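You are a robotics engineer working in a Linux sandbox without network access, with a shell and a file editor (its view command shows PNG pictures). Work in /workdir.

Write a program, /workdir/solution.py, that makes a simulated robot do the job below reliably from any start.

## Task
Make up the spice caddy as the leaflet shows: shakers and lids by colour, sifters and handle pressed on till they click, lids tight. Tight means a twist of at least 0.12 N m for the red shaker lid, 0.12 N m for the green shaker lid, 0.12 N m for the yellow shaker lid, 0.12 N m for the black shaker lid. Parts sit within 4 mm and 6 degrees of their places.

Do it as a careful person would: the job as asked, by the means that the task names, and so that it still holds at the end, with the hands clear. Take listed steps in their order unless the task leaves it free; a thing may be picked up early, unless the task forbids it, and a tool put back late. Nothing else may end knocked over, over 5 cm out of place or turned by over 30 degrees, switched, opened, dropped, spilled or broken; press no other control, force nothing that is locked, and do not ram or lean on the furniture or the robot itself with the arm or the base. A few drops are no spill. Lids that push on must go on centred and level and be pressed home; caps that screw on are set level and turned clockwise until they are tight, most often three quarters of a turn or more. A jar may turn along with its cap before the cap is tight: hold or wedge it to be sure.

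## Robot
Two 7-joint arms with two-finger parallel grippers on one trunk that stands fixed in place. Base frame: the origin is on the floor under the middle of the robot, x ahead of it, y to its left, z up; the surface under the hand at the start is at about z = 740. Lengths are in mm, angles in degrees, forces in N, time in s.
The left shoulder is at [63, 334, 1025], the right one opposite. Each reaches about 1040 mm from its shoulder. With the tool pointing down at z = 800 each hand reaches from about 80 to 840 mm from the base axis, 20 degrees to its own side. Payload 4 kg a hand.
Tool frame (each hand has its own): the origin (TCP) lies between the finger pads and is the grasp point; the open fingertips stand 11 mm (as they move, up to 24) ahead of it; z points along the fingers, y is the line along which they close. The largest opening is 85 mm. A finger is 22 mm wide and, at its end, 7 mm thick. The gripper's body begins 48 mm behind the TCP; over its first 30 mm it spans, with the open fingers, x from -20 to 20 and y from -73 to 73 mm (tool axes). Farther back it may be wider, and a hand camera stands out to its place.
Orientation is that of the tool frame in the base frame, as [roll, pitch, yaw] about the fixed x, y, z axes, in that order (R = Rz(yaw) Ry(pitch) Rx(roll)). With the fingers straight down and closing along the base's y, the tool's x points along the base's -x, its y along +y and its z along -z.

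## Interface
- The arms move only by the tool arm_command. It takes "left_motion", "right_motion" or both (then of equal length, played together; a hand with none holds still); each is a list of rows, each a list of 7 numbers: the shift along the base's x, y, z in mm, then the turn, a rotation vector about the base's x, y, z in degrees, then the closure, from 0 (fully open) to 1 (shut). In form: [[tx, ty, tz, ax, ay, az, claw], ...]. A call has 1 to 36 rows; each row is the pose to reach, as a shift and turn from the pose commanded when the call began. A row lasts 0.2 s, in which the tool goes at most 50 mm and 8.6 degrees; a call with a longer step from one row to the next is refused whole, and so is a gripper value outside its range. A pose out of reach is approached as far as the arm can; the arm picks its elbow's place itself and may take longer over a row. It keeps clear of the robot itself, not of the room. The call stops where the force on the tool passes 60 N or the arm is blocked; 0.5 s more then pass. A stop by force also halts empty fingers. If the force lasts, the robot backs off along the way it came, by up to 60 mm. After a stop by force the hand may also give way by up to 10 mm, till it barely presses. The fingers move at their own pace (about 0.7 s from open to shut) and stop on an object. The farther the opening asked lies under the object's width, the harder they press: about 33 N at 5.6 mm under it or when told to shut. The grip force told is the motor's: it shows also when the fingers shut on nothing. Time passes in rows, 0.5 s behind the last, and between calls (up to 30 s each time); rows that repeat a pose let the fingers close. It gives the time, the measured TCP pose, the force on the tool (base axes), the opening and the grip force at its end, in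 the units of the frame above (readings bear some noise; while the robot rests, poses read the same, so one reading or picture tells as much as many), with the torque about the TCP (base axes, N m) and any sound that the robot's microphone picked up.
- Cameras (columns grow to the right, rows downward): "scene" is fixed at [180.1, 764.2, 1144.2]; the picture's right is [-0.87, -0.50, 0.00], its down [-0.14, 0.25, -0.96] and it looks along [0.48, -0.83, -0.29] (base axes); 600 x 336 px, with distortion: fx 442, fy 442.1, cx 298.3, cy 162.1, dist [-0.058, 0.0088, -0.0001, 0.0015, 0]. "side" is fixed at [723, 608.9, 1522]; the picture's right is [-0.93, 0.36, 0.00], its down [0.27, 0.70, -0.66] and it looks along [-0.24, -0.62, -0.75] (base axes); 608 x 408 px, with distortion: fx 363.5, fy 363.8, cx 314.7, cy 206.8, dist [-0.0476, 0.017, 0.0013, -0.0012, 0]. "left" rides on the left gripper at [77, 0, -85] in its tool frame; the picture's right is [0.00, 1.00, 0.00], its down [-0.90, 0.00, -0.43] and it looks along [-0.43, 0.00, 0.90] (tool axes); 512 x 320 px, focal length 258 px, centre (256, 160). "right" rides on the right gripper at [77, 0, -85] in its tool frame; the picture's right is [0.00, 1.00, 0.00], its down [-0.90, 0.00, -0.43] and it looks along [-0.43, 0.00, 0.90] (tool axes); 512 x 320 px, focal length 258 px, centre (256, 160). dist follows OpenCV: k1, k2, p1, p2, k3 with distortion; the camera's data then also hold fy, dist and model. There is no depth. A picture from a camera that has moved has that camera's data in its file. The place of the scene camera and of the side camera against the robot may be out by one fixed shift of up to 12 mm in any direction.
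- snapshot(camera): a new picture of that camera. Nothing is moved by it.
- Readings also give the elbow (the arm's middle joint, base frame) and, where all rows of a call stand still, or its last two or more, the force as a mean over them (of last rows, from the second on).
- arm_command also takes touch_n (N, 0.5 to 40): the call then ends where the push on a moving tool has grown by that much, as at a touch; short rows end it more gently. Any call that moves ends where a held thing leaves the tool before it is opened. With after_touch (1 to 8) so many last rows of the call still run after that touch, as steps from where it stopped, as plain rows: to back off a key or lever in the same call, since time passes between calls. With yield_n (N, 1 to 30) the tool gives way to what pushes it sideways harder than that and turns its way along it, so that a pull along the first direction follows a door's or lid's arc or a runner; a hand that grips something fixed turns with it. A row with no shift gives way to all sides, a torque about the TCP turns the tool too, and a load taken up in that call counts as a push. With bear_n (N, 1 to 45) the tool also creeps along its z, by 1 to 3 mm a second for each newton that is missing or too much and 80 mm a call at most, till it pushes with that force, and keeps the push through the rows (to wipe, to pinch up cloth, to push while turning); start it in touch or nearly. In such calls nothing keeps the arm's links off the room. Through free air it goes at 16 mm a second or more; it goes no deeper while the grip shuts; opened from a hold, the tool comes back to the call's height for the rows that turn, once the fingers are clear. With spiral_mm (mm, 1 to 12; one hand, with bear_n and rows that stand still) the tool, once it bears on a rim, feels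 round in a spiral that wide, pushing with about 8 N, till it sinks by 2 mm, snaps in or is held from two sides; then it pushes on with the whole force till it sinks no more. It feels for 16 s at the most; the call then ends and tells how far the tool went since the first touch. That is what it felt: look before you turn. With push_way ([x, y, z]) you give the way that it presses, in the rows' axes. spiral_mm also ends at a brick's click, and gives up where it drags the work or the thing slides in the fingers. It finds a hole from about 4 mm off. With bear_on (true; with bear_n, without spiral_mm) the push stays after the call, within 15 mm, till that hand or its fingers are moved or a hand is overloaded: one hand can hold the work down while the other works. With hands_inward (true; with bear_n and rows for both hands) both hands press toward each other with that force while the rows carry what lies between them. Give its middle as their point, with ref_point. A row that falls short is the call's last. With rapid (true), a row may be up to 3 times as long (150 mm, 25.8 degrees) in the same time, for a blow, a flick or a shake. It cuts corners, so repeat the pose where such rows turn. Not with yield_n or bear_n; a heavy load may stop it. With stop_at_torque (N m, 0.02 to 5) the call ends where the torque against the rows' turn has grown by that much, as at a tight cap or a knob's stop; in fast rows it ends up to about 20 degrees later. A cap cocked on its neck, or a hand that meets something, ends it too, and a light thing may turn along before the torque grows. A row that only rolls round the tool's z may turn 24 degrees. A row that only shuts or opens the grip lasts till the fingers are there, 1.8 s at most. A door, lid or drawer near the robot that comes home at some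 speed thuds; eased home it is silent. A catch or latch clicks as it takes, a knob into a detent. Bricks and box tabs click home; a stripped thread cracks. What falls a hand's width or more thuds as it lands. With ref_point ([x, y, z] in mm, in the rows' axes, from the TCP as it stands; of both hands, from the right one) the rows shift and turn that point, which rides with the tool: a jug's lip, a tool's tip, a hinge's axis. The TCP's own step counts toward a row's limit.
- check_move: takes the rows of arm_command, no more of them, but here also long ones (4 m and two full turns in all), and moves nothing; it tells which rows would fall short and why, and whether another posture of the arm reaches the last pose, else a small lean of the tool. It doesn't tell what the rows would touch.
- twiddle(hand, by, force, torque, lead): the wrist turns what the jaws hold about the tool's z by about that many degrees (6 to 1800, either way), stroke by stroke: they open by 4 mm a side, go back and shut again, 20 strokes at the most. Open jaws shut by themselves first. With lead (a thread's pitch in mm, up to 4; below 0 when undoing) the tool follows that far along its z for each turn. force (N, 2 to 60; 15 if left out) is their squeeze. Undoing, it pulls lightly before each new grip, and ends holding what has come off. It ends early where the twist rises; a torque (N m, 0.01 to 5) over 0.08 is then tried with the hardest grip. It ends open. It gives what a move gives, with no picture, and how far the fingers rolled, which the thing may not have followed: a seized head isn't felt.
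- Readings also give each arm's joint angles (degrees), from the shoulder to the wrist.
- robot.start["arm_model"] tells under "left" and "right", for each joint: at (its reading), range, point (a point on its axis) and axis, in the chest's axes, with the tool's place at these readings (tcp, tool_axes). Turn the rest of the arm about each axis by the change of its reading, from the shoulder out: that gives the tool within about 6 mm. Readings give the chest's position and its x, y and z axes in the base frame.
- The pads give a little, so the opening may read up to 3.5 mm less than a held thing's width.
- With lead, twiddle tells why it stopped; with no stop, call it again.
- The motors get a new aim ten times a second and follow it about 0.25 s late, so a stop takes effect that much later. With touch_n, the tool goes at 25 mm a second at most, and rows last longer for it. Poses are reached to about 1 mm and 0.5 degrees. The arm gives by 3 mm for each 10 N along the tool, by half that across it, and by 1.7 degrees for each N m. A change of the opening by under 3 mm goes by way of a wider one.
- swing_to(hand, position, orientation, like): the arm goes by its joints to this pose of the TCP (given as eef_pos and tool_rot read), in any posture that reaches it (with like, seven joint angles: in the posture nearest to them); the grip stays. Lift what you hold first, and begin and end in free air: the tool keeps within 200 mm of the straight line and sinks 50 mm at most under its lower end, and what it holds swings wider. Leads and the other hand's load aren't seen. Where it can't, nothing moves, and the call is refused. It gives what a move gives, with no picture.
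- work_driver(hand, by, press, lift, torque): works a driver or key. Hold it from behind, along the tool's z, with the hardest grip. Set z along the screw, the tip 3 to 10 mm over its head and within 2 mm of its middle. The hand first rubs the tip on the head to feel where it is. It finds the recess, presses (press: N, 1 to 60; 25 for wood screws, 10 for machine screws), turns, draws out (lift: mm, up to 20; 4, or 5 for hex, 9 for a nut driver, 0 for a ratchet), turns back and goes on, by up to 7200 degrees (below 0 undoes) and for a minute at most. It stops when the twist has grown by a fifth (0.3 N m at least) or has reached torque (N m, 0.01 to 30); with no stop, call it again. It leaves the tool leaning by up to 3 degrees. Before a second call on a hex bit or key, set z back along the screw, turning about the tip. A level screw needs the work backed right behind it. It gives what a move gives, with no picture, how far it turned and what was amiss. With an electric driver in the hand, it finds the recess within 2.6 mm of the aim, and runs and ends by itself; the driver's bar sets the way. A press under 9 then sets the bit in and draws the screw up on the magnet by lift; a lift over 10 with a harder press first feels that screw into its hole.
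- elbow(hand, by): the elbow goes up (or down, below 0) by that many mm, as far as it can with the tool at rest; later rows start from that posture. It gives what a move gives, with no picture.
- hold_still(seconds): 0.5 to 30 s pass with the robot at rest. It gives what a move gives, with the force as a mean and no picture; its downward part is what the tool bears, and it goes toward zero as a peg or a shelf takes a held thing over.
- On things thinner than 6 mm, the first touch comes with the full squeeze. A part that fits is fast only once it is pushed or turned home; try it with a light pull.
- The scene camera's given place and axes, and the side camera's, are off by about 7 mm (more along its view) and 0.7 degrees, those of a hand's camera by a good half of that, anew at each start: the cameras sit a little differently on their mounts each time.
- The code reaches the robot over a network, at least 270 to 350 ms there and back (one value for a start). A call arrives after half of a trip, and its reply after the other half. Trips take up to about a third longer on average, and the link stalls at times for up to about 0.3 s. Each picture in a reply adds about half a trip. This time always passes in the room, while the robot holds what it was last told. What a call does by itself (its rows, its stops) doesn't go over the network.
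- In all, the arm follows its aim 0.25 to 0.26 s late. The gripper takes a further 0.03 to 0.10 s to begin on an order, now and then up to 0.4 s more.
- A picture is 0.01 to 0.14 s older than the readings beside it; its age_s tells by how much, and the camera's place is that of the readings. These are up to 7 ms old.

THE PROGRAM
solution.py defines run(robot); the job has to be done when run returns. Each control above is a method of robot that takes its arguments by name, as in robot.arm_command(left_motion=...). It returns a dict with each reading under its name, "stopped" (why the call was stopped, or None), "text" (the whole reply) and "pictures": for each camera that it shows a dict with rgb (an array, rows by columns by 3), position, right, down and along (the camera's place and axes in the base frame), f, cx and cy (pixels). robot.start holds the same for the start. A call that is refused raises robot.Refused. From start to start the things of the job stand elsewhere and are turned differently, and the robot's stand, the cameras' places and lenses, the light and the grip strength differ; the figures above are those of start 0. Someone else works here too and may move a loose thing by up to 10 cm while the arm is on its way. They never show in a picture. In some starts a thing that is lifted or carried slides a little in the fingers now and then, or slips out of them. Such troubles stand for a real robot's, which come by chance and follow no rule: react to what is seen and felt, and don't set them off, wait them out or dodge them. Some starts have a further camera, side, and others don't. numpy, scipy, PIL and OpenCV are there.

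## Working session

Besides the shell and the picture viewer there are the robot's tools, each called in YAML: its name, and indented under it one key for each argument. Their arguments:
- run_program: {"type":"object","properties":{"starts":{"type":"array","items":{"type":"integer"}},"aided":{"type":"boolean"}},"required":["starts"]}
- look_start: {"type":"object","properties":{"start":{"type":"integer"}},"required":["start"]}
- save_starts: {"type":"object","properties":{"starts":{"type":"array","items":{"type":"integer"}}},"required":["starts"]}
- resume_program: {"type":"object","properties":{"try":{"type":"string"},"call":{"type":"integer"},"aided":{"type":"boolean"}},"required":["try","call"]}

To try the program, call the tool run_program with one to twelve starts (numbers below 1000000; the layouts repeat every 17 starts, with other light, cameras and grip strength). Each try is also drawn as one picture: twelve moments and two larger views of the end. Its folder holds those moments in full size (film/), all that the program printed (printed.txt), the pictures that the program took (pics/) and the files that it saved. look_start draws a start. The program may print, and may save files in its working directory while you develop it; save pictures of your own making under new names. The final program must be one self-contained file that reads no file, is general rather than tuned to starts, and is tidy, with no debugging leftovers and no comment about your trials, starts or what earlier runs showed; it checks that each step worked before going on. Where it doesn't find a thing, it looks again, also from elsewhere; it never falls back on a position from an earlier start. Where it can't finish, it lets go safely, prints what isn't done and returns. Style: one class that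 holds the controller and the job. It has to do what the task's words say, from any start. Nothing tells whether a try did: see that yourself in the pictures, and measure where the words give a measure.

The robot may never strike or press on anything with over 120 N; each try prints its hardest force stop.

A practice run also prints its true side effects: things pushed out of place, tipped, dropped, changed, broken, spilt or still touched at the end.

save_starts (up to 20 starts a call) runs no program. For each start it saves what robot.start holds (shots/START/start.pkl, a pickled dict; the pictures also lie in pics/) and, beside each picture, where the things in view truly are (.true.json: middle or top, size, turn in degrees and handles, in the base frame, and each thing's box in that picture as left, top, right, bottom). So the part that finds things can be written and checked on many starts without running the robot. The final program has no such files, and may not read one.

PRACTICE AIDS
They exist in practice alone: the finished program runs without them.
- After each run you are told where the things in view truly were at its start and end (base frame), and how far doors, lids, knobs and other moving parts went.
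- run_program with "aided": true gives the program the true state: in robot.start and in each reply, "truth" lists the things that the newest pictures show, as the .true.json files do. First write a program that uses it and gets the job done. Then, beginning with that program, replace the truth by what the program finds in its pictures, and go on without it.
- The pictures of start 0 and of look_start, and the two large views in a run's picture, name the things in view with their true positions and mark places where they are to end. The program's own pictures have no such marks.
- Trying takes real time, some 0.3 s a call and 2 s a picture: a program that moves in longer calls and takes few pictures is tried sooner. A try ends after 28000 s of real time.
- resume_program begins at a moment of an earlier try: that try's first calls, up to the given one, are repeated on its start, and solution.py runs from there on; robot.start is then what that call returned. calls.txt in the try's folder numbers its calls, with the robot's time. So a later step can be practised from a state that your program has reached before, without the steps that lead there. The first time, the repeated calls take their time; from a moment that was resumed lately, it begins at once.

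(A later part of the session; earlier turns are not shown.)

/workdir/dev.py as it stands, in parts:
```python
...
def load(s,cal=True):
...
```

```bash
cd /workdir && sed -n '401,$p' src/e_job.py; cat src/z_dev.py
```

```text
        raise RuntimeError(f"the {kind} does not come upright")

    def empty_hand(self):
        """After a setback: sets down what the hand still holds, or notes where it fell."""
        if self.held is not None and self.width() > 8:
            self.set_down()
        elif self.held is not None:
            fallen, self.held = self.carried(), None
            self.find_again(fallen.kind, fallen.colour, fallen)
        elif self.opening == 0:
            self.grip(self.width() + 14)

    # ------------------------------------------------------------ the steps

    def bring_caddy_near(self):
        """Slides the empty caddy, held by the wall between two pockets, to where both hands reach all of it."""
        self.use("left" if self.caddy.pos[1] > 40 else "right")
        self.track_caddy(self.look_from(self.caddy.pos, 130, [90]))
        route = self.caddy_route()
        if route is None:
            return
        grasps = [(placed(self.caddy, spin(UP * wall) @ X * 46 + UP * 40),
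                   down(heading(self.caddy.rot[:, 0]) + wall + flip, lean), abs(lean))
                  for wall in range(0, 360, 90) for flip in (0, 180) for lean in (0, -10, 10, -20, 20)]
        grasps = [(pos, rot, lean + pos[0] / 10 + strain(self.hand, pos, rot)) for pos, rot, lean in grasps
                  if all(reachable(self.hand, pos + shift + UP * z, rot) for shift in (0, *route) for z in (0, 50))]
        if not grasps:
            raise RuntimeError("the caddy is out of reach")
        pos, rot, _ = min(grasps, key=lambda grasp: grasp[2])
        self.travel(pos + UP * 45, rot, opening=66)
        before = self.caddy
        self.track_caddy([self.look()])
        if np.linalg.norm(self.caddy.pos - before.pos) > 4:
            raise RuntimeError("the caddy has moved")
        self.lower(pos, rot, pace=3)
        self.grip(0)
        if abs(self.width() - 44) > 4:
            raise RuntimeError("the fingers missed the caddy's wall")
        for shift in route:
            self.move(pos + shift, rot, pace=12)
        self.caddy = moved(self.caddy, self.caddy.pos + route[-1], self.caddy.rot)
        self.grip(66)
        self.rise(50)
        self.track_caddy(self.look_from(self.caddy.pos, 130, [90]))

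    def caddy_route(self):
        """Two shifts that lead the caddy past everything to a roomy place near the robot; None if it may stay."""
        taken = np.any([footprint(item, 0) for item in self.trays + self.loose], 0)
        free = np.minimum(ndimage.distance_transform_edt(~taken) * CELL, -self.depth)
        rim = rectangle(CADDY_HALF, CADDY_HALF, 0, 19, share=19 / 18)[0] @ self.caddy.rot.T

        def room(shifts):
            return on_plan(free, self.caddy.pos + shifts[..., None, :] + rim).min(-1)

        shifts = lattice(np.arange(-330, 101, 10), np.arange(-200, 201, 10), [0])
        goals = self.caddy.pos + shifts
        stretch = np.max([np.hypot(*(goals - shoulder)[:, :2].T) for shoulder in SHOULDER.values()], 0)
        worth = (np.minimum(room(shifts), 45) - np.maximum(stretch - 590, 0) - 0.3 * np.maximum(450 - goals[:, 0], 0)
                 - 0.03 * np.linalg.norm(shifts, axis=1) - 5 * shifts.any(1))
        needed = min(room(np.zeros(3)) - 2, 8)
        along = np.linspace(0, 1, 30)[:, None, None]
        for shift in shifts[np.argsort(-worth)]:
            if not shift.any():
                return None
            corners = np.r_[[shift / 2], lattice(np.linspace(shift[0], 0, 6), np.arange(-60, 61, 10), [0])]
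            least = np.minimum(room(along * corners), room(corners + along * (shift - corners))).min(0)
            if least.max() > needed:
                return [corners[np.minimum(least, 25).argmax()], shift]
        return None

    def bring_over(self, kind, colour, gap, nudge):
        """Carries the held part to gap above its seat, lines it up by sight, and returns its pose when seated."""
        def aim(yaw):
            seat = self.seat(kind, colour)
            return self.holding_pose(seat.pos, heading(seat.rot[:, 0]) + yaw)

        def worth(yaw):
            pos, rot = aim(yaw)
            inward = unit(self.caddy.pos - pos)[:2] @ rot[:2, 0]
            room = self.room(pos + hand_points(self.width() + 10) @ rot.T + UP * gap / 2)
            out_of_reach = not reachable(self.hand, pos + UP * gap, rot, 722)
            return min(room, 6) + 3 * inward - strain(self.hand, pos, rot) - 100 * out_of_reach

        for _ in range(4):
            yaw = max(range(0, 360, 90 if kind == "shaker" else 15), key=worth)
            pos, rot = aim(yaw)
            self.travel(pos + UP * (gap + 10), rot)
            self.track_caddy([self.check_held()])
            if np.linalg.norm(aim(yaw)[0] + UP * (gap + 10) - self.aim[0]) < 8:
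                pos, rot = aim(yaw)
                pos = pos + rot @ nudge
                self.lower(pos + UP * gap, rot, pace=3)
                return pos, rot
        raise RuntimeError("the caddy does not keep still")

    def push(self, pos, rot, force):
        """Lowers the held part onto its seat at pos, with so much force; returns how far it stays above it."""
        self.move(pos - UP * (3 + force / 3), rot, pace=1, touch=force)
        return self.pose()[0][2] - pos[2]

    def clicks(self, pos, rot, force):
        self.push(pos, rot, force)
        return "heard" in self.state["text"]

    def finish(self, kind, colour):
        """Lets go of a fitted part."""
        self.release(rise=60)
        self.fitted.append((kind, colour))

    def fit_shaker(self, colour):
        depth = CADDY_HEIGHT - SEAT["shaker"]
        self.fetch("shaker", colour)
        for nudge in NUDGES:
            pos, rot = self.bring_over("shaker", colour, depth + 4, nudge)
            if self.push(pos, rot, 6) < 4:
                return self.finish("shaker", colour)
            self.rise(pos[2] + depth + 8 - self.aim[0][2], pace=8)
        raise RuntimeError("the shaker does not go into its pocket")

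    def fit_sifter(self, colour):
        self.fetch("sifter")
        for nudge in NUDGES:
            pos, rot = self.bring_over("sifter", colour, 11, nudge)
            if self.clicks(pos, rot, 20):
                return self.finish("sifter", colour)
            self.rise(18, pace=6)
        raise RuntimeError("the sifter does not click")

    def fit_lid(self, colour):
        self.fetch("lid", colour)
        for nudge in NUDGES:
            pos, rot = self.bring_over("lid", colour, 25, nudge)
            if self.push(pos, rot, 5) < 8:
                return self.tighten(colour)
            self.rise(pos[2] + 30 - self.aim[0][2], pace=6)
        raise RuntimeError("the lid does not go over the neck")

    def tighten(self, colour):
        """Takes the lid, which rests on its neck, anew along the shaker's axis and screws it tight."""
        self.grip(58)
        self.held = None
        self.move(self.seat("lid", colour).pos + UP * 31, down(heading(self.aim[1][:, 1]) - 90))
        self.state = self.robot.twiddle(hand=self.hand, by=720, force=20, torque=0.2, lead=3)
        self.aim, self.opening, report = self.pose(), self.width(), self.state
        self.rise(55)
        if "rose to the torque" not in report["text"] or abs(report["fingers rolled"]) < 180:
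            raise RuntimeError("the lid does not come tight")
        self.fitted.append(("lid", colour))

    def fit_handle(self):
        depth = CADDY_HEIGHT - SEAT["handle"]
        self.fetch("handle")
        for nudge in NUDGES:
            pos, rot = self.bring_over("handle", None, depth + 4, nudge)
            slanted = self.slant() > 10
            if self.push(pos + UP * 14 * slanted, rot, 4) < (0 if slanted else depth - 6):
                if slanted:
                    self.release()
                    self.grasp(self.replace(None, self.seat("handle")))
                    pos, rot = self.aim[0] - UP * 3, self.aim[1]
                if self.clicks(pos, rot, 25):
                    return self.finish("handle", None)
            self.rise(pos[2] + depth + 8 - self.aim[0][2], pace=8)
        raise RuntimeError("the handle does not click")

    def inspect(self):
        """Looks at the finished caddy from two sides; the sifters are hidden under the lids."""
        views = self.look_from(self.caddy.pos, 170, (50, 140))
        self.track_caddy(views)
        for seat in self.parts():
            if seat.kind in ("lid", "handle"):
                found = settle(views, seat, 3.0, rise=3.0)
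                if found.support < 0.3 or np.linalg.norm(found.pos - seat.pos) > 5:
                    print(f"not seen in its place: the {seat.colour or 'wooden'} {seat.kind}")

    def attempt(self, step, *arguments):
        """Runs a step, again after a setback; returns whether it worked."""
        for _ in range(TRIES):
            try:
                self.empty_hand()
                step(*arguments)
                return True
            except (RuntimeError, self.robot.Refused) as setback:
                print(f"{step.__name__} {' '.join(arguments)}: {setback}")
        return False

    def run(self):
        steps = [(self.unfold,), (self.survey,), (self.bring_caddy_near,)]
        steps += [(step, colour) for step in (self.fit_shaker, self.fit_sifter, self.fit_lid) for colour in POCKETS]
        steps += [(self.fit_handle,), (self.inspect,)]
        while steps and self.attempt(*steps[0]):
            steps.pop(0)
        self.attempt(self.park)
        for step, *arguments in steps:
            print("not done:", step.__name__, *arguments)


def run(robot):
    CaddyMaker(robot).run()


# ================= development only
import pickle, os, time, traceback
_LOG = open("log.txt", "w"); _REPLIES = []; _M = [None]; _TRUTH = [None]
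def _r(a, n=1): return np.round(np.asarray(a, float), n).tolist()
def _log(*a):
    print(round(_M[0].state.get("t", 0)), len(_REPLIES), *a, file=_LOG, flush=True)
_NAMES = dict(red="paprika", green="oregano", yellow="garlic", black="pepper")
def _err(t):
    def same(n):
        w = n.split()
        return w[-1] == t.kind and (t.kind not in ("shaker", "lid") or w[0] in (t.colour, _NAMES[t.colour]))
    c = [u for u in _TRUTH[0] or [] if same(u["name"]) and "centre" in u]
    if not c or t.kind == "tray": return ""
    u = min(c, key=lambda u: np.linalg.norm(middle(t) - u["centre"]))
    return f"ERR{_r(middle(t) - u['centre'])} tilt {angle(t.rot[:, 2], UP):.0f}/{u['tilt']}"
def _d(t): return f"{t.kind} {t.colour} {_r(t.pos)} z{_r(t.rot[:, 2], 3)} y{heading(t.rot[:, 0]):.1f} s{t.support:.2f} r{t.rating:.2f} {_err(t)}"
class _Robot:
    def __init__(s, robot, script=()):
        s.r, s.Refused, s.script = robot, robot.Refused, list(script)
        s.start = s.script.pop(0)[2] if s.script else robot.start
        _REPLIES.append(("start", None, s.start))
    def __getattr__(s, name):
        def call(**k):
            if s.script:
                was, _, o = s.script.pop(0); assert was == name, (was, name, len(_REPLIES))
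                if isinstance(o, str): _REPLIES.append((name, k, o)); raise s.Refused(o)
            else:
                try: o = getattr(s.r, name)(**k)
                except s.Refused as e: _REPLIES.append((name, k, str(e))); _log("REFUSED", name, e); raise
            _REPLIES.append((name, k, o))
            if name == "snapshot": _TRUTH[0] = o.get("truth")
            else:
                h = k.get("hand") or ("left" if "left_motion" in k else "right")
                x = {a: b for a, b in k.items() if "motion" not in a and a != "hand"}
                txt = [l[:150] for l in o["text"].split("\n") if any(w in l for w in ("heard", "stopped", "went", "rolled", "short"))]
                print(" ", round(o["t"]), len(_REPLIES), name[:5], h[0], _r(o[h + "_eef_pos"]), _r(o[h + "_tool_rot"], 0), "F", _r(o[h + "_contact_force"], 0), "w", o[h + "_grip_width"], x or "", *txt, file=_LOG, flush=True)
            return o
        return call
def _wrap(name, show):
    f = globals()[name]
    def g(*a, **k):
        o = f(*a, **k); show(o, *a, **k); return o
    globals()[name] = g
_wrap("in_hand", lambda o, v, g: _log("in_hand", _d(o), "tool", _r((o.pos - v.tcp) @ v.tool), "d", _r((o.pos - g.pos) @ v.tool), _r(rotvec(o.rot @ g.rot.T) @ v.tool)))
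_wrap("settle", lambda o, v, g, doubt=10, *a, **k: doubt < 10 and g.kind != "tray" and _log("settle", _d(o), "d", _r(o.pos - g.pos), _r(rotvec(o.rot @ g.rot.T)[2])))
def _wrapm(name, show):
    f = getattr(CaddyMaker, name)
    def g(s, *a, **k):
        if name.startswith(("fit_", "bring_c", "find_", "set_d", "insp")): _log("==", name, *[x for x in a if isinstance(x, str)])
        try: o = f(s, *a, **k)
        except RuntimeError as e:
            if not hasattr(e, "logged"): _log("!!", str(e)[:110]); e.logged = 1
            raise
        show(o, s, *a); return o
    g.__name__ = name; setattr(CaddyMaker, name, g)
for _n in ("fit_shaker", "fit_sifter", "fit_lid", "fit_handle", "bring_caddy_near", "set_down", "inspect", "empty_hand"): _wrapm(_n, lambda *a: None)
_wrapm("find_again", lambda o, *a: _log("refound", _d(o)))
_wrapm("survey", lambda o, s: [_log("found", _d(t)) for t in s.things()] + [_log("mounts", _r(list(s.mount.values()), 2))])
_wrapm("descend_on", lambda o, s, t, p: _log("plan", t.kind, _r(p.pos), f"yaw {heading(p.rot[:, 1]) - 90:.0f} lean {angle(-p.rot[:, 2], UP):.0f} open {p.opening} room {p.room:.1f} worth {p.worth:.1f}", o))
_wrapm("caddy_route", lambda o, s: _log("route", o))
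_wrapm("push", lambda o, s, *a: _log("push", round(o, 1)))
_STATES = []; _SKIP = [0]
_attempt = CaddyMaker.attempt
def _att(s, step, *a):
    _STATES.append((len(_REPLIES) - 1, step.__name__, a, pickle.dumps({k: v for k, v in vars(s).items() if k not in ("robot", "depth")})))
    if len(_STATES) <= _SKIP[0]: return True
    _log("-- step", len(_STATES) - 1, step.__name__, *a, "after call", len(_REPLIES) - 1)
    return _attempt(s, step, *a)
CaddyMaker.attempt = _att
def run(robot):
    t0 = time.time(); m = _M[0] = CaddyMaker(_Robot(robot))
    if os.path.exists("/workdir/resume.txt"):
        f, n = open("/workdir/resume.txt").read().split(); S, m.depth = pickle.load(open(f"/workdir/runs/{f}/states.pkl", "rb"))
        vars(m).update(pickle.loads(S[int(n)][3])); _SKIP[0] = int(n); _REPLIES.extend([("skip", None, "")] * S[int(n)][0]); _log("mounts", _r(list(m.mount.values()), 2))
    try: m.run()
    except Exception: print(traceback.format_exc()[-600:])
    pickle.dump(_REPLIES, open("replies.pkl", "wb")); pickle.dump((_STATES, m.depth), open("states.pkl", "wb"))
    print("fitted", len(m.fitted), "t", m.state["t"], "calls", len(_REPLIES), "real", round(time.time() - t0))
```

```bash
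cd /workdir && cat src/c_vis.py
```

```text
# ---------------------------------------------------------------- outlines

def caddy_outline():
    parts = [rectangle(89.8, 89.8, CADDY_HEIGHT, 16), rectangle(6.2, 6.2, CADDY_HEIGHT, 3)]
    for x, y in POCKETS.values():
        parts.append(rectangle(24.2, 24.2, CADDY_HEIGHT, 8, (x, y)))
        parts.append(rectangle(6.55, 24.05, CADDY_HEIGHT, 6, (np.sign(x) * 80.6, y)))
    return joined(parts)


def shaker_outline(eye):
    """The silhouette of the spice, and the label and its lettering on each face that the eye sees."""
    parts = []
    low, high = SPICE_SPAN
    for quarter in range(4):
        face = spin(UP * 90 * quarter)
        x, y, z = eye @ face
        lines = []
        if (x > 21) != (z > high):
            steep = z - high > 2 * (23 - x) > 0
            lines.append(line((23.2, 0, 56.7) if steep else (20.9, 0, high), Y * 15.5, 9))
        if (x > 21) != (z < low):
            lines.append(line((20.9, 0, low), Y * 14, 6))
        if (x > 21) != (y > 21):
            lines.append(line((19.2, 19.2, 21), UP * 11, 4))
        if unit((x - 23, y, z - 45))[0] > 0.2:
            lines += [line((23.2, 0, level), Y * 15.5, 6) for level in (33.9, 41.2, 47.8, 56.7)]
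            lines += [line((23.2, side, 45.3), UP * 10, 5) for side in (-17.8, 17.8)]
        parts += [(points @ face.T, tangents @ face.T) for points, tangents in lines]
    return joined(parts)


def turned_outline(kind, eye):
    """The silhouette and the sharp rims of a turned part, as far as the eye sees them."""
    radii, heights = PROFILE[kind].T
    length = np.r_[0, np.cumsum(np.hypot(np.diff(radii), np.diff(heights)))]
    along = np.arange(1.5, length[-1] - 1, 0.25)
    r, z = (ndimage.gaussian_filter1d(np.interp(along, length, v), 5, mode="nearest") for v in (radii, heights))
    outward, upward = unit(np.c_[np.gradient(z), -np.gradient(r)]).T
    grazing = (outward * r + upward * (z - eye[2])) / np.maximum(outward * np.hypot(*eye[:2]), 1e-6)
    seen = abs(grazing) < 1
    parts = []
    for side in (-1, 1):
        a = np.radians(heading(eye)) + side * np.arccos(grazing[seen])
        out = np.c_[np.cos(a), np.sin(a), 0 * a]
        points = out * r[seen, None] + UP * z[seen, None]
        normals = out * outward[seen, None] + UP * upward[seen, None]
        rays = unit(points - eye)
        walked = np.cumsum(np.linalg.norm(np.diff(rays, axis=0, prepend=rays[:1]), axis=1))
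        evenly = np.unique((walked * np.linalg.norm(eye) // 3), return_index=True)[1][1:]
        parts.append((points[evenly], unit(np.cross(normals, rays))[evenly]))
    rims = (0, 2) if kind == "handle" else (0, -1)
    parts += [circle(radii[i], heights[i], int(2 * radii[i])) for i in rims]
    points, tangents = joined(parts)
    rays = points[:, None] + unit(eye - points)[:, None] * np.arange(2, 130, 2.0)[:, None]
    inside = np.hypot(rays[..., 0], rays[..., 1]) < np.interp(rays[..., 2], heights, radii, 0, 0) - 0.4
    free = ~inside.any(1)
    return points[free], tangents[free]


def outline(item, eye):
    """Edge points and their tangents in the thing's own frame; eye is given in that frame too."""
    if item.kind == "caddy":
        return caddy_outline()
    if item.kind == "tray":
        return rectangle(*np.subtract(TRAY_HALVES[item.colour], 1), TRAY_RIM - 2, 20)
    if item.kind == "shaker":
        return shaker_outline(eye)
    return turned_outline(item.kind, eye)


# ---------------------------------------------------------------- pictures

def project(view, points):
    local = (points - view.pos) @ view.axes
    return local[..., :2] / np.maximum(local[..., 2:], 1) * view.f + view.centre


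def sample(image, pixels, how=cv2.INTER_LINEAR):
    pixels = np.atleast_2d(pixels[..., 0]).astype(np.float32), np.atleast_2d(pixels[..., 1]).astype(np.float32)
    return cv2.remap(image, *pixels, how)


def blot(mask, view, points):
    if ((points - view.pos) @ view.axes[:, 2]).min() > 5:
        cv2.fillConvexPoly(mask, cv2.convexHull(project(view, points).round().astype(np.int32)), 0)


def mounted(view, mount):
    """The view with its camera at the given place on the hand: a shift and a turn from the nominal one."""
    pos = view.tcp + view.tool @ (CAMERA_PLACE + mount[:3])
    return Record(**{**vars(view), "pos": pos, "axes": view.tool @ spin(mount[3:]) @ CAMERA_AXES})


def make_view(picture, tcp, tool, opening, mount):
    """A hand camera's picture with its pose, its colours, the run of its edges and a mask against the fingers."""
    image = cv2.GaussianBlur(picture["rgb"].astype(np.float32), (0, 0), 0.7)
    log = np.log(image + 6)
    tones = np.dstack([log[..., 0] - log[..., 1], log[..., 1] - log[..., 2], log.mean(2)])
    gain = 32 / (image.mean(2, keepdims=True) + 30)
    dx, dy = (gain * cv2.Sobel(image, cv2.CV_32F, *order) for order in ((1, 0), (0, 1)))
    grain = np.dstack([(dx * dx - dy * dy).sum(2), 2 * (dx * dy).sum(2)])
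    grain /= (dx * dx + dy * dy).sum(2, keepdims=True) + 250
    view = mounted(Record(tcp=tcp, tool=tool, image=image, tones=tones, grain=grain, f=picture["f"],
                          centre=np.array([picture["cx"], picture["cy"]]),
                          clear=np.ones(image.shape[:2], np.uint8)), mount)
    half, tip = opening / 2, tip_lead(opening)
    for side in (-1, 1):
        blot(view.clear, view, tcp + lattice((-13, 13), side * (half + np.r_[-1, 16]), (tip + 2, tip - 40)) @ tool.T)
        blot(view.clear, view, tcp + lattice((-21, 21), side * (half + np.r_[0, 36]), (tip - 34, -45)) @ tool.T)
    return view


def plan_points(z):
    return np.dstack([PLAN, np.full(PLAN.shape[:2], z)])


def table_tone(views):
    """The table's colour as a camera shows it: the commonest warm tone under it."""
    points = plan_points(TABLE)[60:260:3, 100:-100:3]
    tones = np.concatenate([sample(v.tones, project(v, points))[sample(v.clear, project(v, points), 0) > 0]
                            for v in views])
    warm = tones[tones[:, 1] > np.percentile(tones[:, 1], 60) - 0.1]
    return np.median(warm, 0).astype(np.float32)


def likeness(view, shade):
    """How well each pixel matches a shade, from 0 to 1; "spot" is for small dark holes."""
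    if shade == "spot":
        dips = cv2.morphologyEx(view.tones[..., 2], cv2.MORPH_BLACKHAT, np.ones((9, 9), np.uint8))
        return np.clip(dips * 3, 0, 1)
    mean, spread = np.float32(SHADES[shade])
    match = np.exp(-0.5 * (((view.tones - mean) / spread) ** 2).sum(2))
    return match / (match + likeness(view, "table") + 0.15) if shade == "wood" else match


def plan_layers(views, shade, z):
    """Each view's likeness laid on the level plane at z, and how well that view sees each cell."""
    points = plan_points(z)
    layers, weights = [], []
    for view in views:
        pixels = project(view, points)
        layers.append(sample(likeness(view, shade), pixels))
        ray = points - view.pos
        weights.append(sample(view.clear, pixels, cv2.INTER_NEAREST) * (ray[..., 2] ** 2 / (ray ** 2).sum(2)) ** 2)
    return np.array(layers), np.array(weights)


def pattern(item):
    """A thing's look from above, as level sets of points in its frame: (shade, points, weight)."""
    def rings(z, *radii):
        return np.concatenate([circle(r, z, int(r) + 4)[0] for r in radii])

    colour = item.colour
    if item.kind == "caddy":
        marks = [(c, lattice(np.sign(x) * np.array([78, 83]), y + np.arange(-18, 19, 6), [CADDY_HEIGHT]), 0.2)
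                 for c, (x, y) in POCKETS.items()]
        return marks + [("wood", lattice(np.arange(-80, 81, 10), (-15, 15), [CADDY_HEIGHT]), 0.2)]
    if item.kind == "tray":
        half = np.array(TRAY_HALVES[colour])
        inside, rim, outside = (rectangle(*half + step, 10, 20)[0] for step in (-14, -3, 3))
        return [("steel", inside, 0.3), ("table", rim, -0.8), ("table", outside, 0.8)]
    spice = f"{colour} spice"
    if item.kind == "shaker" and lies(item):
        def patch(across, along):
            return lattice([22], across, along) @ [UP @ item.rot, np.cross(UP @ item.rot, UP), UP]

        return [(spice, patch((-12, 0, 12), (10, 18, 26)), 0.7), (spice, patch((-40, 40), (10, 26)), -0.4),
                (colour, patch((-12, -4, 4, 12), (37, 53)), 0.6), (colour, patch((-12, 0, 12), (18, 75)), -0.4)]
    if item.kind == "shaker":
        return [(spice, rings(SPICE_SPAN[1], 4, 10, 16), 0.9), (spice, rings(SPICE_SPAN[1], 34), -0.5),
                (colour, rings(45, 22, 25), 0.4), (colour, rings(45, 40), -0.4)]
    if item.kind == "sifter":
        return [("white", rings(11, 5, 15, 16), 0.4), ("spot", rings(11, 1, 9, 10, 11), 1.5),
                ("spot", rings(11, 15), -1)]
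    if item.kind == "lid":
        return [(colour, rings(25, 6, 14, 20), 1), (colour, rings(25, 28, 34), -0.7)]
    if lies(item):
        shaft = np.arange(26, 140, 5)
        return [("wood", lattice([0], (-5, 0, 5), shaft), 1), ("wood", lattice([0], (-19, 19), shaft), -0.5)]
    return [("wood", rings(z, *radii), weight) for z in (45, 85, 125) for radii, weight in (((2, 5), 0.33), ((26,), -0.2))]


def resemblance(views, item):
    """How well the colours at a thing's place match its pattern."""
    total = 0.0
    for shade, points, weight in pattern(item):
        pixels = [project(view, placed(item, points)) for view in views]
        values = np.concatenate([sample(likeness(v, shade), p)[sample(v.clear, p, cv2.INTER_NEAREST) > 0]
                                 for v, p in zip(views, pixels)])
        total += weight * values.sum() / max(len(values), 3)
    return total


def candidates(views, item, yaws, allowed, count):
    """The thing at those places and turns on the plan where its pattern matches best."""
    parts = [(shade, placed(item, points), weight) for shade, points, weight in pattern(item)]
    maps = {}
    for shade, z in {(shade, round(points[0, 2])) for shade, points, _ in parts}:
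        layers, weights = plan_layers(views, shade, z)
        maps[shade, z] = np.float32((layers * weights).sum(0) / (weights.sum(0) + 0.02))
    scores = np.zeros((len(yaws), *allowed.shape), np.float32)
    for score, yaw in zip(scores, yaws):
        for shade, points, weight in parts:
            cells = np.round((points @ spin(UP * yaw).T)[:, :2] / CELL).astype(int)
            reach = abs(cells).max()
            kernel = np.zeros((2 * reach + 1,) * 2, np.float32)
            np.add.at(kernel, tuple((cells + reach).T), weight / len(cells))
            score += cv2.filter2D(maps[shade, round(points[0, 2])], -1, kernel, borderType=cv2.BORDER_CONSTANT)
    best = scores.max(0) * allowed
    peaks = np.argwhere((best == ndimage.maximum_filter(best, 11)) & (best > 0.15))
    found = []
    for i, j in sorted(peaks, key=lambda peak: -best[tuple(peak)])[:count]:
        turn = spin(UP * yaws[scores[:, i, j].argmax()])
        found.append(moved(item, turn @ item.pos + [*PLAN[i, j], 0], turn @ item.rot))
    return found


def edge_offsets(view, pixels, tangents, reach):
    """Along each point's normal: how far off the picture's edge lies, and how clear it is."""
    normals = tangents[:, ::-1] * (-1, 1)
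    steps = np.arange(-reach - 1.5, reach + 1.51, 0.5)
    lines = pixels[:, None] + steps[:, None] * normals[:, None]
    profile = sum(sample(view.image, lines + k * tangents[:, None]) for k in (-1, 0, 1)) / 3
    slope = np.linalg.norm(profile[:, 2:] - profile[:, :-2], axis=2) * 130 / (profile[:, 1:-1].mean(2) + 30)
    before, here, after, steps = slope[:, :-2], slope[:, 1:-1], slope[:, 2:], steps[2:-2]
    peak = (here >= after) & (here > before)
    pick = np.arange(len(lines)), np.argmax(peak * np.sqrt(here) * np.exp(-0.7 * (steps / reach) ** 2), 1)
    bend = np.minimum(before[pick] - 2 * here[pick] + after[pick], -1e-6)
    offsets = steps[pick[1]] + 0.25 * np.clip((before[pick] - after[pick]) / bend, -2, 2)
    usable = sample(view.clear, lines, cv2.INTER_NEAREST).min(1) > 0
    return normals, offsets, peak[pick] * np.clip((here[pick] - 2) / 8, 0, 1), usable


def fit(views, item, spread, reach, axes=np.eye(3), pivot=None, mount=None):
    """Lays a thing's outline on the edges in the views and returns the thing as it fits.

    The thing may shift along and turn about the given axes, each by about its spread.
    With a mount, the camera's place on the hand is fitted as well. The result's support
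    is the share of the outline that lies on an edge.
    """
    pivot = item.pos if pivot is None else pivot
    spread = np.maximum(spread if mount is None else [*spread, 8, 8, 12, 1, 1, 1], 1e-3)

    def posed(x):
        turn = spin(axes @ x[3:6])
        return moved(item, pivot + turn @ (item.pos - pivot) + axes @ x[:3], turn @ item.rot)

    def traced(view, x, points):
        return project(view if mount is None else mounted(view, mount + x[6:]), placed(posed(x), points))

    x = np.zeros(len(spread))
    for width in np.geomspace(reach, 1.5, 7):
        rows = []
        for view in views:
            now = posed(x)
            points, tangents = outline(item, (view.pos - now.pos) @ now.rot)
            pixels = traced(view, x, points)
            normals, offsets, clarity, usable = edge_offsets(
                view, pixels, unit(traced(view, x, points + 0.1 * tangents) - pixels), width)
            slopes = np.stack([((traced(view, x + step, points) - pixels) * normals).sum(1) / 0.05
                               for step in np.eye(len(x)) * 0.05], 1)
            rows.append((slopes[usable], offsets[usable], clarity[usable]))
        slopes, offsets, clarity = joined(rows)
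        step = np.zeros(len(x))
        for share in (0.6, 0.3, 0.2, 0.2):
            weights = clarity / (1 + ((offsets - slopes @ step) / max(share * width, 0.35)) ** 2)
            step = np.linalg.solve(slopes.T @ (slopes * weights[:, None]) + np.diag(spread ** -2.0),
                                   slopes.T @ (weights * offsets) - x / spread ** 2)
        x = x + step
    found = posed(x)
    found.support = (clarity * (abs(offsets - slopes @ step) < 0.8)).sum() / max(len(offsets), 30)
    found.mount = None if mount is None else mount + x[6:]
    return found


def seeing(views, item):
    """Those of the views that show the thing's middle."""
    return [v for v in views if sample(v.clear, project(v, middle(item)), cv2.INTER_NEAREST).any()]


def masked(views, blockers):
    """The views without the pixels that the given things cover."""
    views = [Record(**{**vars(view), "clear": view.clear.copy()}) for view in views]
    for view in views:
        for blocker in blockers:
            blot(view.clear, view, hull(blocker))
    return views


def sweep(views, poses, shifts):
    """Tries a thing in each of its poses at each shift; returns it where most of its outline runs along edges."""
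    scores = np.zeros((len(poses), len(shifts)))
    for score, item in zip(scores, poses):
        count = 30
        for view in views:
            points, tangents = outline(item, (view.pos - item.pos) @ item.rot)
            run = project(view, placed(item, points + tangents)) - project(view, placed(item, points))
            doubled = 2 * np.arctan2(run[:, 1], run[:, 0])
            pixels = project(view, placed(item, points) + shifts[:, None])
            usable = sample(view.clear, pixels, cv2.INTER_NEAREST)
            score -= ((sample(view.grain, pixels) * np.c_[np.cos(doubled), np.sin(doubled)]).sum(2) * usable).sum(1)
            count = count + usable.sum(1)
        score /= count
    pose, shift = np.unravel_index(scores.argmax(), scores.shape)
    return moved(poses[pose], poses[pose].pos + shifts[shift], poses[pose].rot)


def turned(item, turn, pivot):
    return moved(item, pivot + spin(turn) @ (item.pos - pivot), spin(turn) @ item.rot)


def rated(views, item):
    return moved(item, item.pos, item.rot, rating=item.support * np.sqrt(max(resemblance(views, item), 0)))


def settle(views, guess, doubt, rise=0.3, blockers=()):
    """Fits and rates a thing at rest whose place is in doubt by so much, and its height by rise."""
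    views = masked(seeing(views, guess), blockers)
    if not views:
        return moved(guess, guess.pos, guess.rot, support=0.0, rating=0.0)
    steps = np.linspace(-doubt, doubt, 2 * int(doubt / 1.2) + 1)
    shifts, yaws, spread = lattice(steps, steps, [0]), [0], (3, 3, rise, 0, 0, 0)
    if guess.kind in ("caddy", "tray"):
        yaws, spread = np.arange(-4, 5) * doubt / 10, (3, 3, 0, 0, 0, 2)
    elif guess.kind == "handle" and lies(guess):
        yaws, spread = range(-9, 10, 3), (4, 4, 2 * rise, 2.5 * rise, 2.5 * rise, 3)
        shifts = lattice(2.5 * steps, steps, [0]) @ spin(UP * heading(guess.rot[:, 2])).T
    elif guess.kind == "handle":
        spread = (3, 3, rise, 1, 1, 0)
    elif lies(guess):
        yaws, spread = range(-20, 21, 4), (3, 3, rise, 0, 0, 4)
    elif guess.kind == "shaker":
        yaws, spread = range(-45, 45, 5), (3, 3, rise, 0, 0, 4)
    start = sweep(views, [turned(guess, UP * yaw, middle(guess)) for yaw in yaws], shifts)
    return rated(views, fit(views, start, spread, 4.0, pivot=middle(start)))


def search(views, kind, colour, allowed, count=3):
    """Likely things of one kind within the allowed cells of the plan, the best first."""
    yaws = {"caddy": range(0, 360, 5), "tray": range(0, 180, 3)}.get(kind, [0])
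    foot = TABLE if kind in ("caddy", "tray") else TABLE + (7 if kind == "handle" else 2)
    guesses = candidates(views, thing(kind, colour, (0, 0, foot)), yaws, allowed, count)
    lying = thing(kind, colour, (-HEIGHT[kind] / 2, 0, TABLE + (19 if kind == "handle" else 25)), spin(Y * 90))
    if kind == "shaker":
        guesses += candidates(views, lying, range(0, 360, 10), allowed, count)
    if kind == "handle":
        for guess in candidates(views, lying, range(0, 180, 6), allowed, count):
            guesses += [guess, turned(guess, UP * 180, placed(guess, UP * (HEIGHT[kind] / 2 + 10)))]
    doubt = 3.0 if kind == "tray" else 10.0
    return sorted((settle(views, guess, doubt, rise=2.0) for guess in guesses), key=lambda found: -found.rating)


def with_block(views, tray):
    """The long tray, turned so that its block is at the end where the views show wood."""
    def wood(turn):
        top = placed(turn, lattice((-14, 14), np.array([-14, 14]) - BLOCK_PLACE, [BLOCK_HEIGHT]))
        return sum((sample(likeness(v, "wood"), project(v, top)) * sample(v.clear, project(v, top))).sum() for v in views)

    return max(tray, turned(tray, UP * 180, tray.pos), key=wood)


def in_hand(view, guess):
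    """Fits and rates a held thing, which may have slid or pivoted between the pads."""
    _, closing, along = view.tool.T
    pinch = view.tcp + along * np.clip((middle(guess) - view.tcp) @ along, 0, 18 if guess.kind in CAPS else 0)
    steps = np.arange(-9, 9.1, 0.75)
    shifts = lattice(steps, [0], steps) @ view.tool.T
    start = sweep([view], [turned(guess, closing * pitch, pinch) for pitch in range(-12, 13, 3)], shifts)
    fits = [fit([view], pose, (1.5, 0.6, 1.0, 0.2, 1.0, 0.2), 4.0, view.tool, pinch) for pose in (guess, start)]
    return rated([view], fits[int(fits[1].support > fits[0].support + 0.1)])


def footprint(item, margin):
    """The cells of the plan under a thing, with a margin round it."""
    mask = np.zeros(PLAN.shape[:2], np.uint8)
    cells = ((hull(item)[:, :2] - PLAN[0, 0]) / CELL).round().astype(np.int32)
    cv2.fillConvexPoly(mask, cv2.convexHull(cells[:, ::-1].copy()), 1)
    return cv2.distanceTransform(1 - mask, cv2.DIST_L2, 5) * CELL <= margin


def surroundings(views, known):
    """For each cell of the plan: how deep it lies in what stands round the work; below 0 on free table."""
    layers, weights = plan_layers(views, "table", TABLE)
    bare = ndimage.binary_opening((layers * (weights > 0.02)).max(0) > 0.25, iterations=3)
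    for item in known:
        bare |= footprint(item, 14)
    core = ndimage.distance_transform_edt(~bare) * CELL > 40
    free = ndimage.distance_transform_edt(~core) * CELL > 40
    labels, _ = ndimage.label(free)
    free = ndimage.binary_fill_holes(labels == np.bincount(labels[free]).argmax())
    return (ndimage.distance_transform_edt(~free) - ndimage.distance_transform_edt(free)) * CELL
```

```bash
cd /workdir && cat st.sh lg.sh dv.py && ls runs | tail -30 && for s in 37 38; do grep -n "wall" runs/009_start$s/log.txt | head -3; done; cat runs/009_start37/printed.txt
```

```text
# st.sh run step [maxlines] [width]: log of one step
awk -v s=$2 '/-- step/{on=($5==s)} on' runs/$1/log.txt | sed -e 's/, /,/g' -e "s/{'touch_n': \([0-9.]*\)}/tn\1/" -e 's/stopped in row \([0-9]*\) ([a-z ]*): the force on the tool changed.*/TOUCH\1/' -e 's/stopped in row \([0-9]*\) ([a-z ]*): the held thing left.*/LEFT\1/' -e 's/arm_c //' -e 's/^ *[0-9]* //' -e 's/\.0\([],]\)/\1/g' -e 's/-0\([],]\)/0\1/g' | cut -c1-${4:-160} | head -${3:-60}
# lg.sh run from to  (call numbers)
awk -v a=$2 -v b=$3 '$2>=a && $2<=b' runs/$1/log.txt | sed -e 's/, /,/g' -e "s/{'touch_n': \([0-9.]*\)}/tn\1/" -e 's/stopped in row \([0-9]*\) ([a-z ]*): the force on the tool changed.*/TOUCH\1/' -e 's/stopped in row \([0-9]*\) ([a-z ]*): the held thing left.*/LEFT\1/' -e 's/arm_c //' -e 's/^  //' -e 's/\.0\([],]\)/\1/g' -e 's/-0\([],]\)/0\1/g' | cut -c1-${4:-150}
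import pickle, glob, sys, re, ast
for f in ('a_head','b_geo','c_vis','d_arm','e_job'): exec(open(f'/workdir/src/{f}.py').read())
COL=dict(paprika='red',oregano='green',garlic='yellow',pepper='black')
def euler(r): return Rotation.from_euler('xyz',r,degrees=True).as_matrix()
def load_run(run):
    R=pickle.load(open(f'runs/{run}/replies.pkl','rb')); log=open(f'runs/{run}/log.txt').read()
    m=ast.literal_eval(re.search(r'mounts (.*)',log).group(1)); mount=dict(zip(SIDE,map(np.array,m)))
    V={}; st=None
    for i,(name,k,o) in enumerate(R):
        if isinstance(o,str): continue
        if name!='snapshot': st=o; continue
        h=k['camera']
        if h not in SIDE: continue
        v=make_view(o['pictures'][h],np.array(st[h+'_eef_pos']),euler(st[h+'_tool_rot']),st[h+'_grip_width'],mount[h]); v.rgb=o['pictures'][h]['rgb']; v.n=i+1; v.hand=h; v.width=st[h+'_grip_width']; v.truth=o.get('truth'); V[i+1]=v
    for h in SIDE:
        t=table_tone([v for v in V.values() if v.hand==h][:4])
        for v in V.values():
            if v.hand==h: v.tones-=t
    return V,R
def big(v,sc=2,g=.7):
    return cv2.resize((255*(v.rgb/255.)**g).astype(np.uint8),None,fx=sc,fy=sc,interpolation=cv2.INTER_CUBIC)[...,::-1].copy()
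def label(im,t):
    cv2.putText(im,str(t),(4,14),0,.45,(0,0,0),3); cv2.putText(im,str(t),(4,14),0,.45,(0,255,255),1); return im
def draw(v,item,sc=3,half=70,dots=True):
    P,_=outline(item,(v.pos-item.pos)@item.rot); uv=project(v,placed(item,P)); c=(uv.max(0)+uv.min(0))/2
    im=cv2.getRectSubPix(v.rgb,(2*half+1,)*2,tuple(map(float,c))); im=cv2.resize((255*(im/255.)**.7).astype(np.uint8),None,fx=sc,fy=sc,interpolation=cv2.INTER_CUBIC)[...,::-1].copy()
    if dots:
        for q in uv: cv2.circle(im,tuple(((q-c+half+.5)*sc-.5).round().astype(int).tolist()),1,(255,255,0),-1)
    return im
def sheet(ims,cols,out='v/a.png'):
    ims=list(ims)
    while len(ims)%cols: ims.append(ims[0]*0)
    cv2.imwrite(out,np.concatenate([np.concatenate(ims[i:i+cols],1) for i in range(0,len(ims),cols)],0))
002_start2
003_start10
004_start15
005_start15
006_start17
006_start21
006_start24
007_start18
007_start19
007_start20
007_start22
007_start25
007_start26
007_start28
007_start30
007_start32
007_start33
008_start11
008_start15
008_start6
009_start34
009_start36
009_start37
009_start38
009_start39
009_start42
009_start44
009_start47
009_start49
009_start50
fit_lid black: the lid does not go over the neck
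fit_lid black: the lid does not go over the neck
fit_handle : the caddy does not keep still
fit_handle : the right hand stopped in row 5 (right hand): the arm was blocked; the commanded pose is now the measured one
fit_handle : the right hand stopped in row 5 (right hand): the arm was blocked (forearm on something outside); the commanded pose is now the measured one
park : the right hand stopped in row 3 (right hand): the arm was blocked (forearm on something outside); the commanded pose is now the measured one
park : the right hand stopped in row 5 (right hand): the arm was blocked (forearm on something outside); the commanded pose is now the measured one
park : the right hand stopped in row 2 (right hand): the arm was blocked (forearm on something outside); the commanded pose is now the measured one
not done: fit_handle
not done: inspect
fitted 12 t 1233.3 calls 459 real 1524
```

View /workdir/start0/pics/000_side.png

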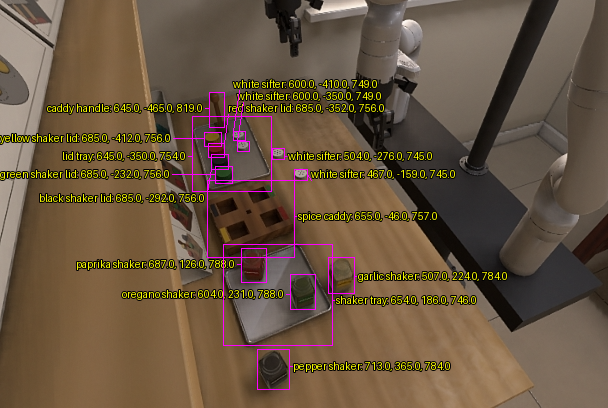

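```bash
cd /workdir && cat > t9.py <<'E'
import pickle,sys,numpy as np,glob
for r in sorted(glob.glob('runs/009*')):
    R=pickle.load(open(r+'/replies.pkl','rb'))
    E=[];
    for i,(n,k,o) in enumerate(R):
        if isinstance(o,str) or n=='snapshot': continue
        E.append(o['left_elbow']+o['right_elbow'])
        if o.get('stopped') and 'blocked' in o['stopped']: print(r,i+1,o['right_elbow'],o['right_eef_pos'],o['right_tool_rot'],o['right_joint angles'],o['left_elbow'],o['stopped'][20:90])
    E=np.array(E); print(r,E.min(0),E.max(0))
E
python3 t9.py; ls runs/009_start37; cat runs/009_start37/calls.txt | tail -5
```

```text
runs/009_start34 [ 136.6   98.9 1217.1  111.4 -429.1 1230.6] [ 426.4  424.3 1436.5  426.5  -94.6 1446.2]
runs/009_start36 [ 140.3   97.1 1254.7  123.5 -379.5 1172.9] [ 412.2  422.4 1437.8  430.4  -72.9 1443.5]
runs/009_start37 450 [213.7, -625.0, 1285.8] [451.4, -262.2, 900.0] [177.8, -45.9, 90.6] [-60.6, 52.8, -62.9, 110.4, -0.6, 44.6, 98.5] [135.4, 385.7, 1434.6] ght hand): the arm was blocked; the commanded pose is now the measured
runs/009_start37 453 [222.7, -639.5, 1261.8] [457.4, -301.1, 863.2] [178.9, -45.9, 90.2] [-60.6, 56.7, -56.9, 106.6, 0.2, 47.4, 104.4] [135.4, 385.7, 1434.6] ght hand): the arm was blocked (forearm on something outside); the com
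runs/009_start37 454 [225.6, -632.8, 1267.1] [451.2, -304.1, 865.9] [178.8, -46.0, 92.2] [-60.1, 55.6, -55.4, 106.1, -1.5, 49.5, 107.6] [135.4, 385.7, 1434.6] ght hand): the arm was blocked (forearm on something outside); the com
runs/009_start37 455 [221.9, -633.1, 1266.4] [457.5, -324.8, 864.7] [-179.9, -47.0, 90.8] [-60.4, 55.9, -52.5, 102.7, -3.6, 53.5, 110.7] [135.4, 385.7, 1434.6] ght hand): the arm was blocked (forearm on something outside); the com
runs/009_start37 459 [225.1, -626.5, 1272.7] [458.0, -338.5, 850.5] [178.5, -46.0, 90.5] [-59.5, 54.5, -47.2, 103.4, -7.6, 51.6, 116.7] [135.4, 385.7, 1434.6] ght hand): the arm was blocked (forearm on something outside); the com
runs/009_start37 [ 133.3  104.1 1149.   121.2 -644.2 1174.6] [ 460.8  431.2 1436.8  450.8   21.1 1442.8]
runs/009_start38 351 [363.8, -478.9, 1274.0] [467.7, -165.4, 829.6] [-172.4, -33.9, 106.8] [-24.7, 54.1, -44.8, 94.5, 3.2, 54.9, 97.1] [142.8, 375.4, 1434.3] ight hand): the arm was blocked (upper arm on something outside); the 
runs/009_start38 352 [363.8, -478.2, 1274.2] [467.6, -162.1, 836.7] [-177.3, -36.1, 116.3] [-24.8, 54.4, -45.1, 93.4, 2.0, 56.7, 105.7] [142.8, 375.4, 1434.3] ght hand): the arm was blocked (upper arm on something outside); the c
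runs/009_start38 353 [362.6, -474.6, 1275.3] [467.0, -162.7, 843.4] [-179.8, -37.7, 120.9] [-24.5, 53.9, -43.7, 92.5, -0.8, 58.5, 111.8] [142.8, 375.4, 1434.3] ght hand): the arm was blocked (upper arm on something outside); the c
runs/009_start38 [ 131.9  120.3 1169.2  121.4 -478.9 1152.3] [ 451.2  424.6 1435.8  456.9  -68.1 1440.1]
runs/009_start39 [ 138.2  107.7 1156.6  121.7 -379.8 1154.8] [ 457.3  422.6 1437.1  445.3  -47.3 1441.8]
runs/009_start42 [ 109.    83.8 1163.4  120.1 -367.9 1167.8] [ 452.3  423.4 1443.4  438.4  -46.2 1442.7]
runs/009_start44 [ 129.4   59.9 1277.1  119.6 -438.  1232.4] [ 383.1  470.9 1437.9  412.8  -81.  1441.8]
runs/009_start47 [ 134.    52.7 1229.7  121.4 -551.6 1196.5] [ 418.9  443.5 1439.5  435.1  -83.3 1442.3]
runs/009_start49 [ 139.3  106.  1274.3  121.1 -478.4 1260.7] [ 377.8  421.9 1435.4  360.3  -96.9 1442.4]
runs/009_start50 [ 141.4  109.4 1233.    63.5 -450.1 1162.5] [ 410.3  477.6 1436.4  445.    28.  1444.5]
calls.txt
film
film.png
log.txt
pics
printed.txt
replies.pkl
solution.py
states.pkl
454 1225.2 s arm_command
455 1228.0 s arm_command
456 1230.0 s arm_command
457 1230.5 s snapshot
458 1233.3 s arm_command
```

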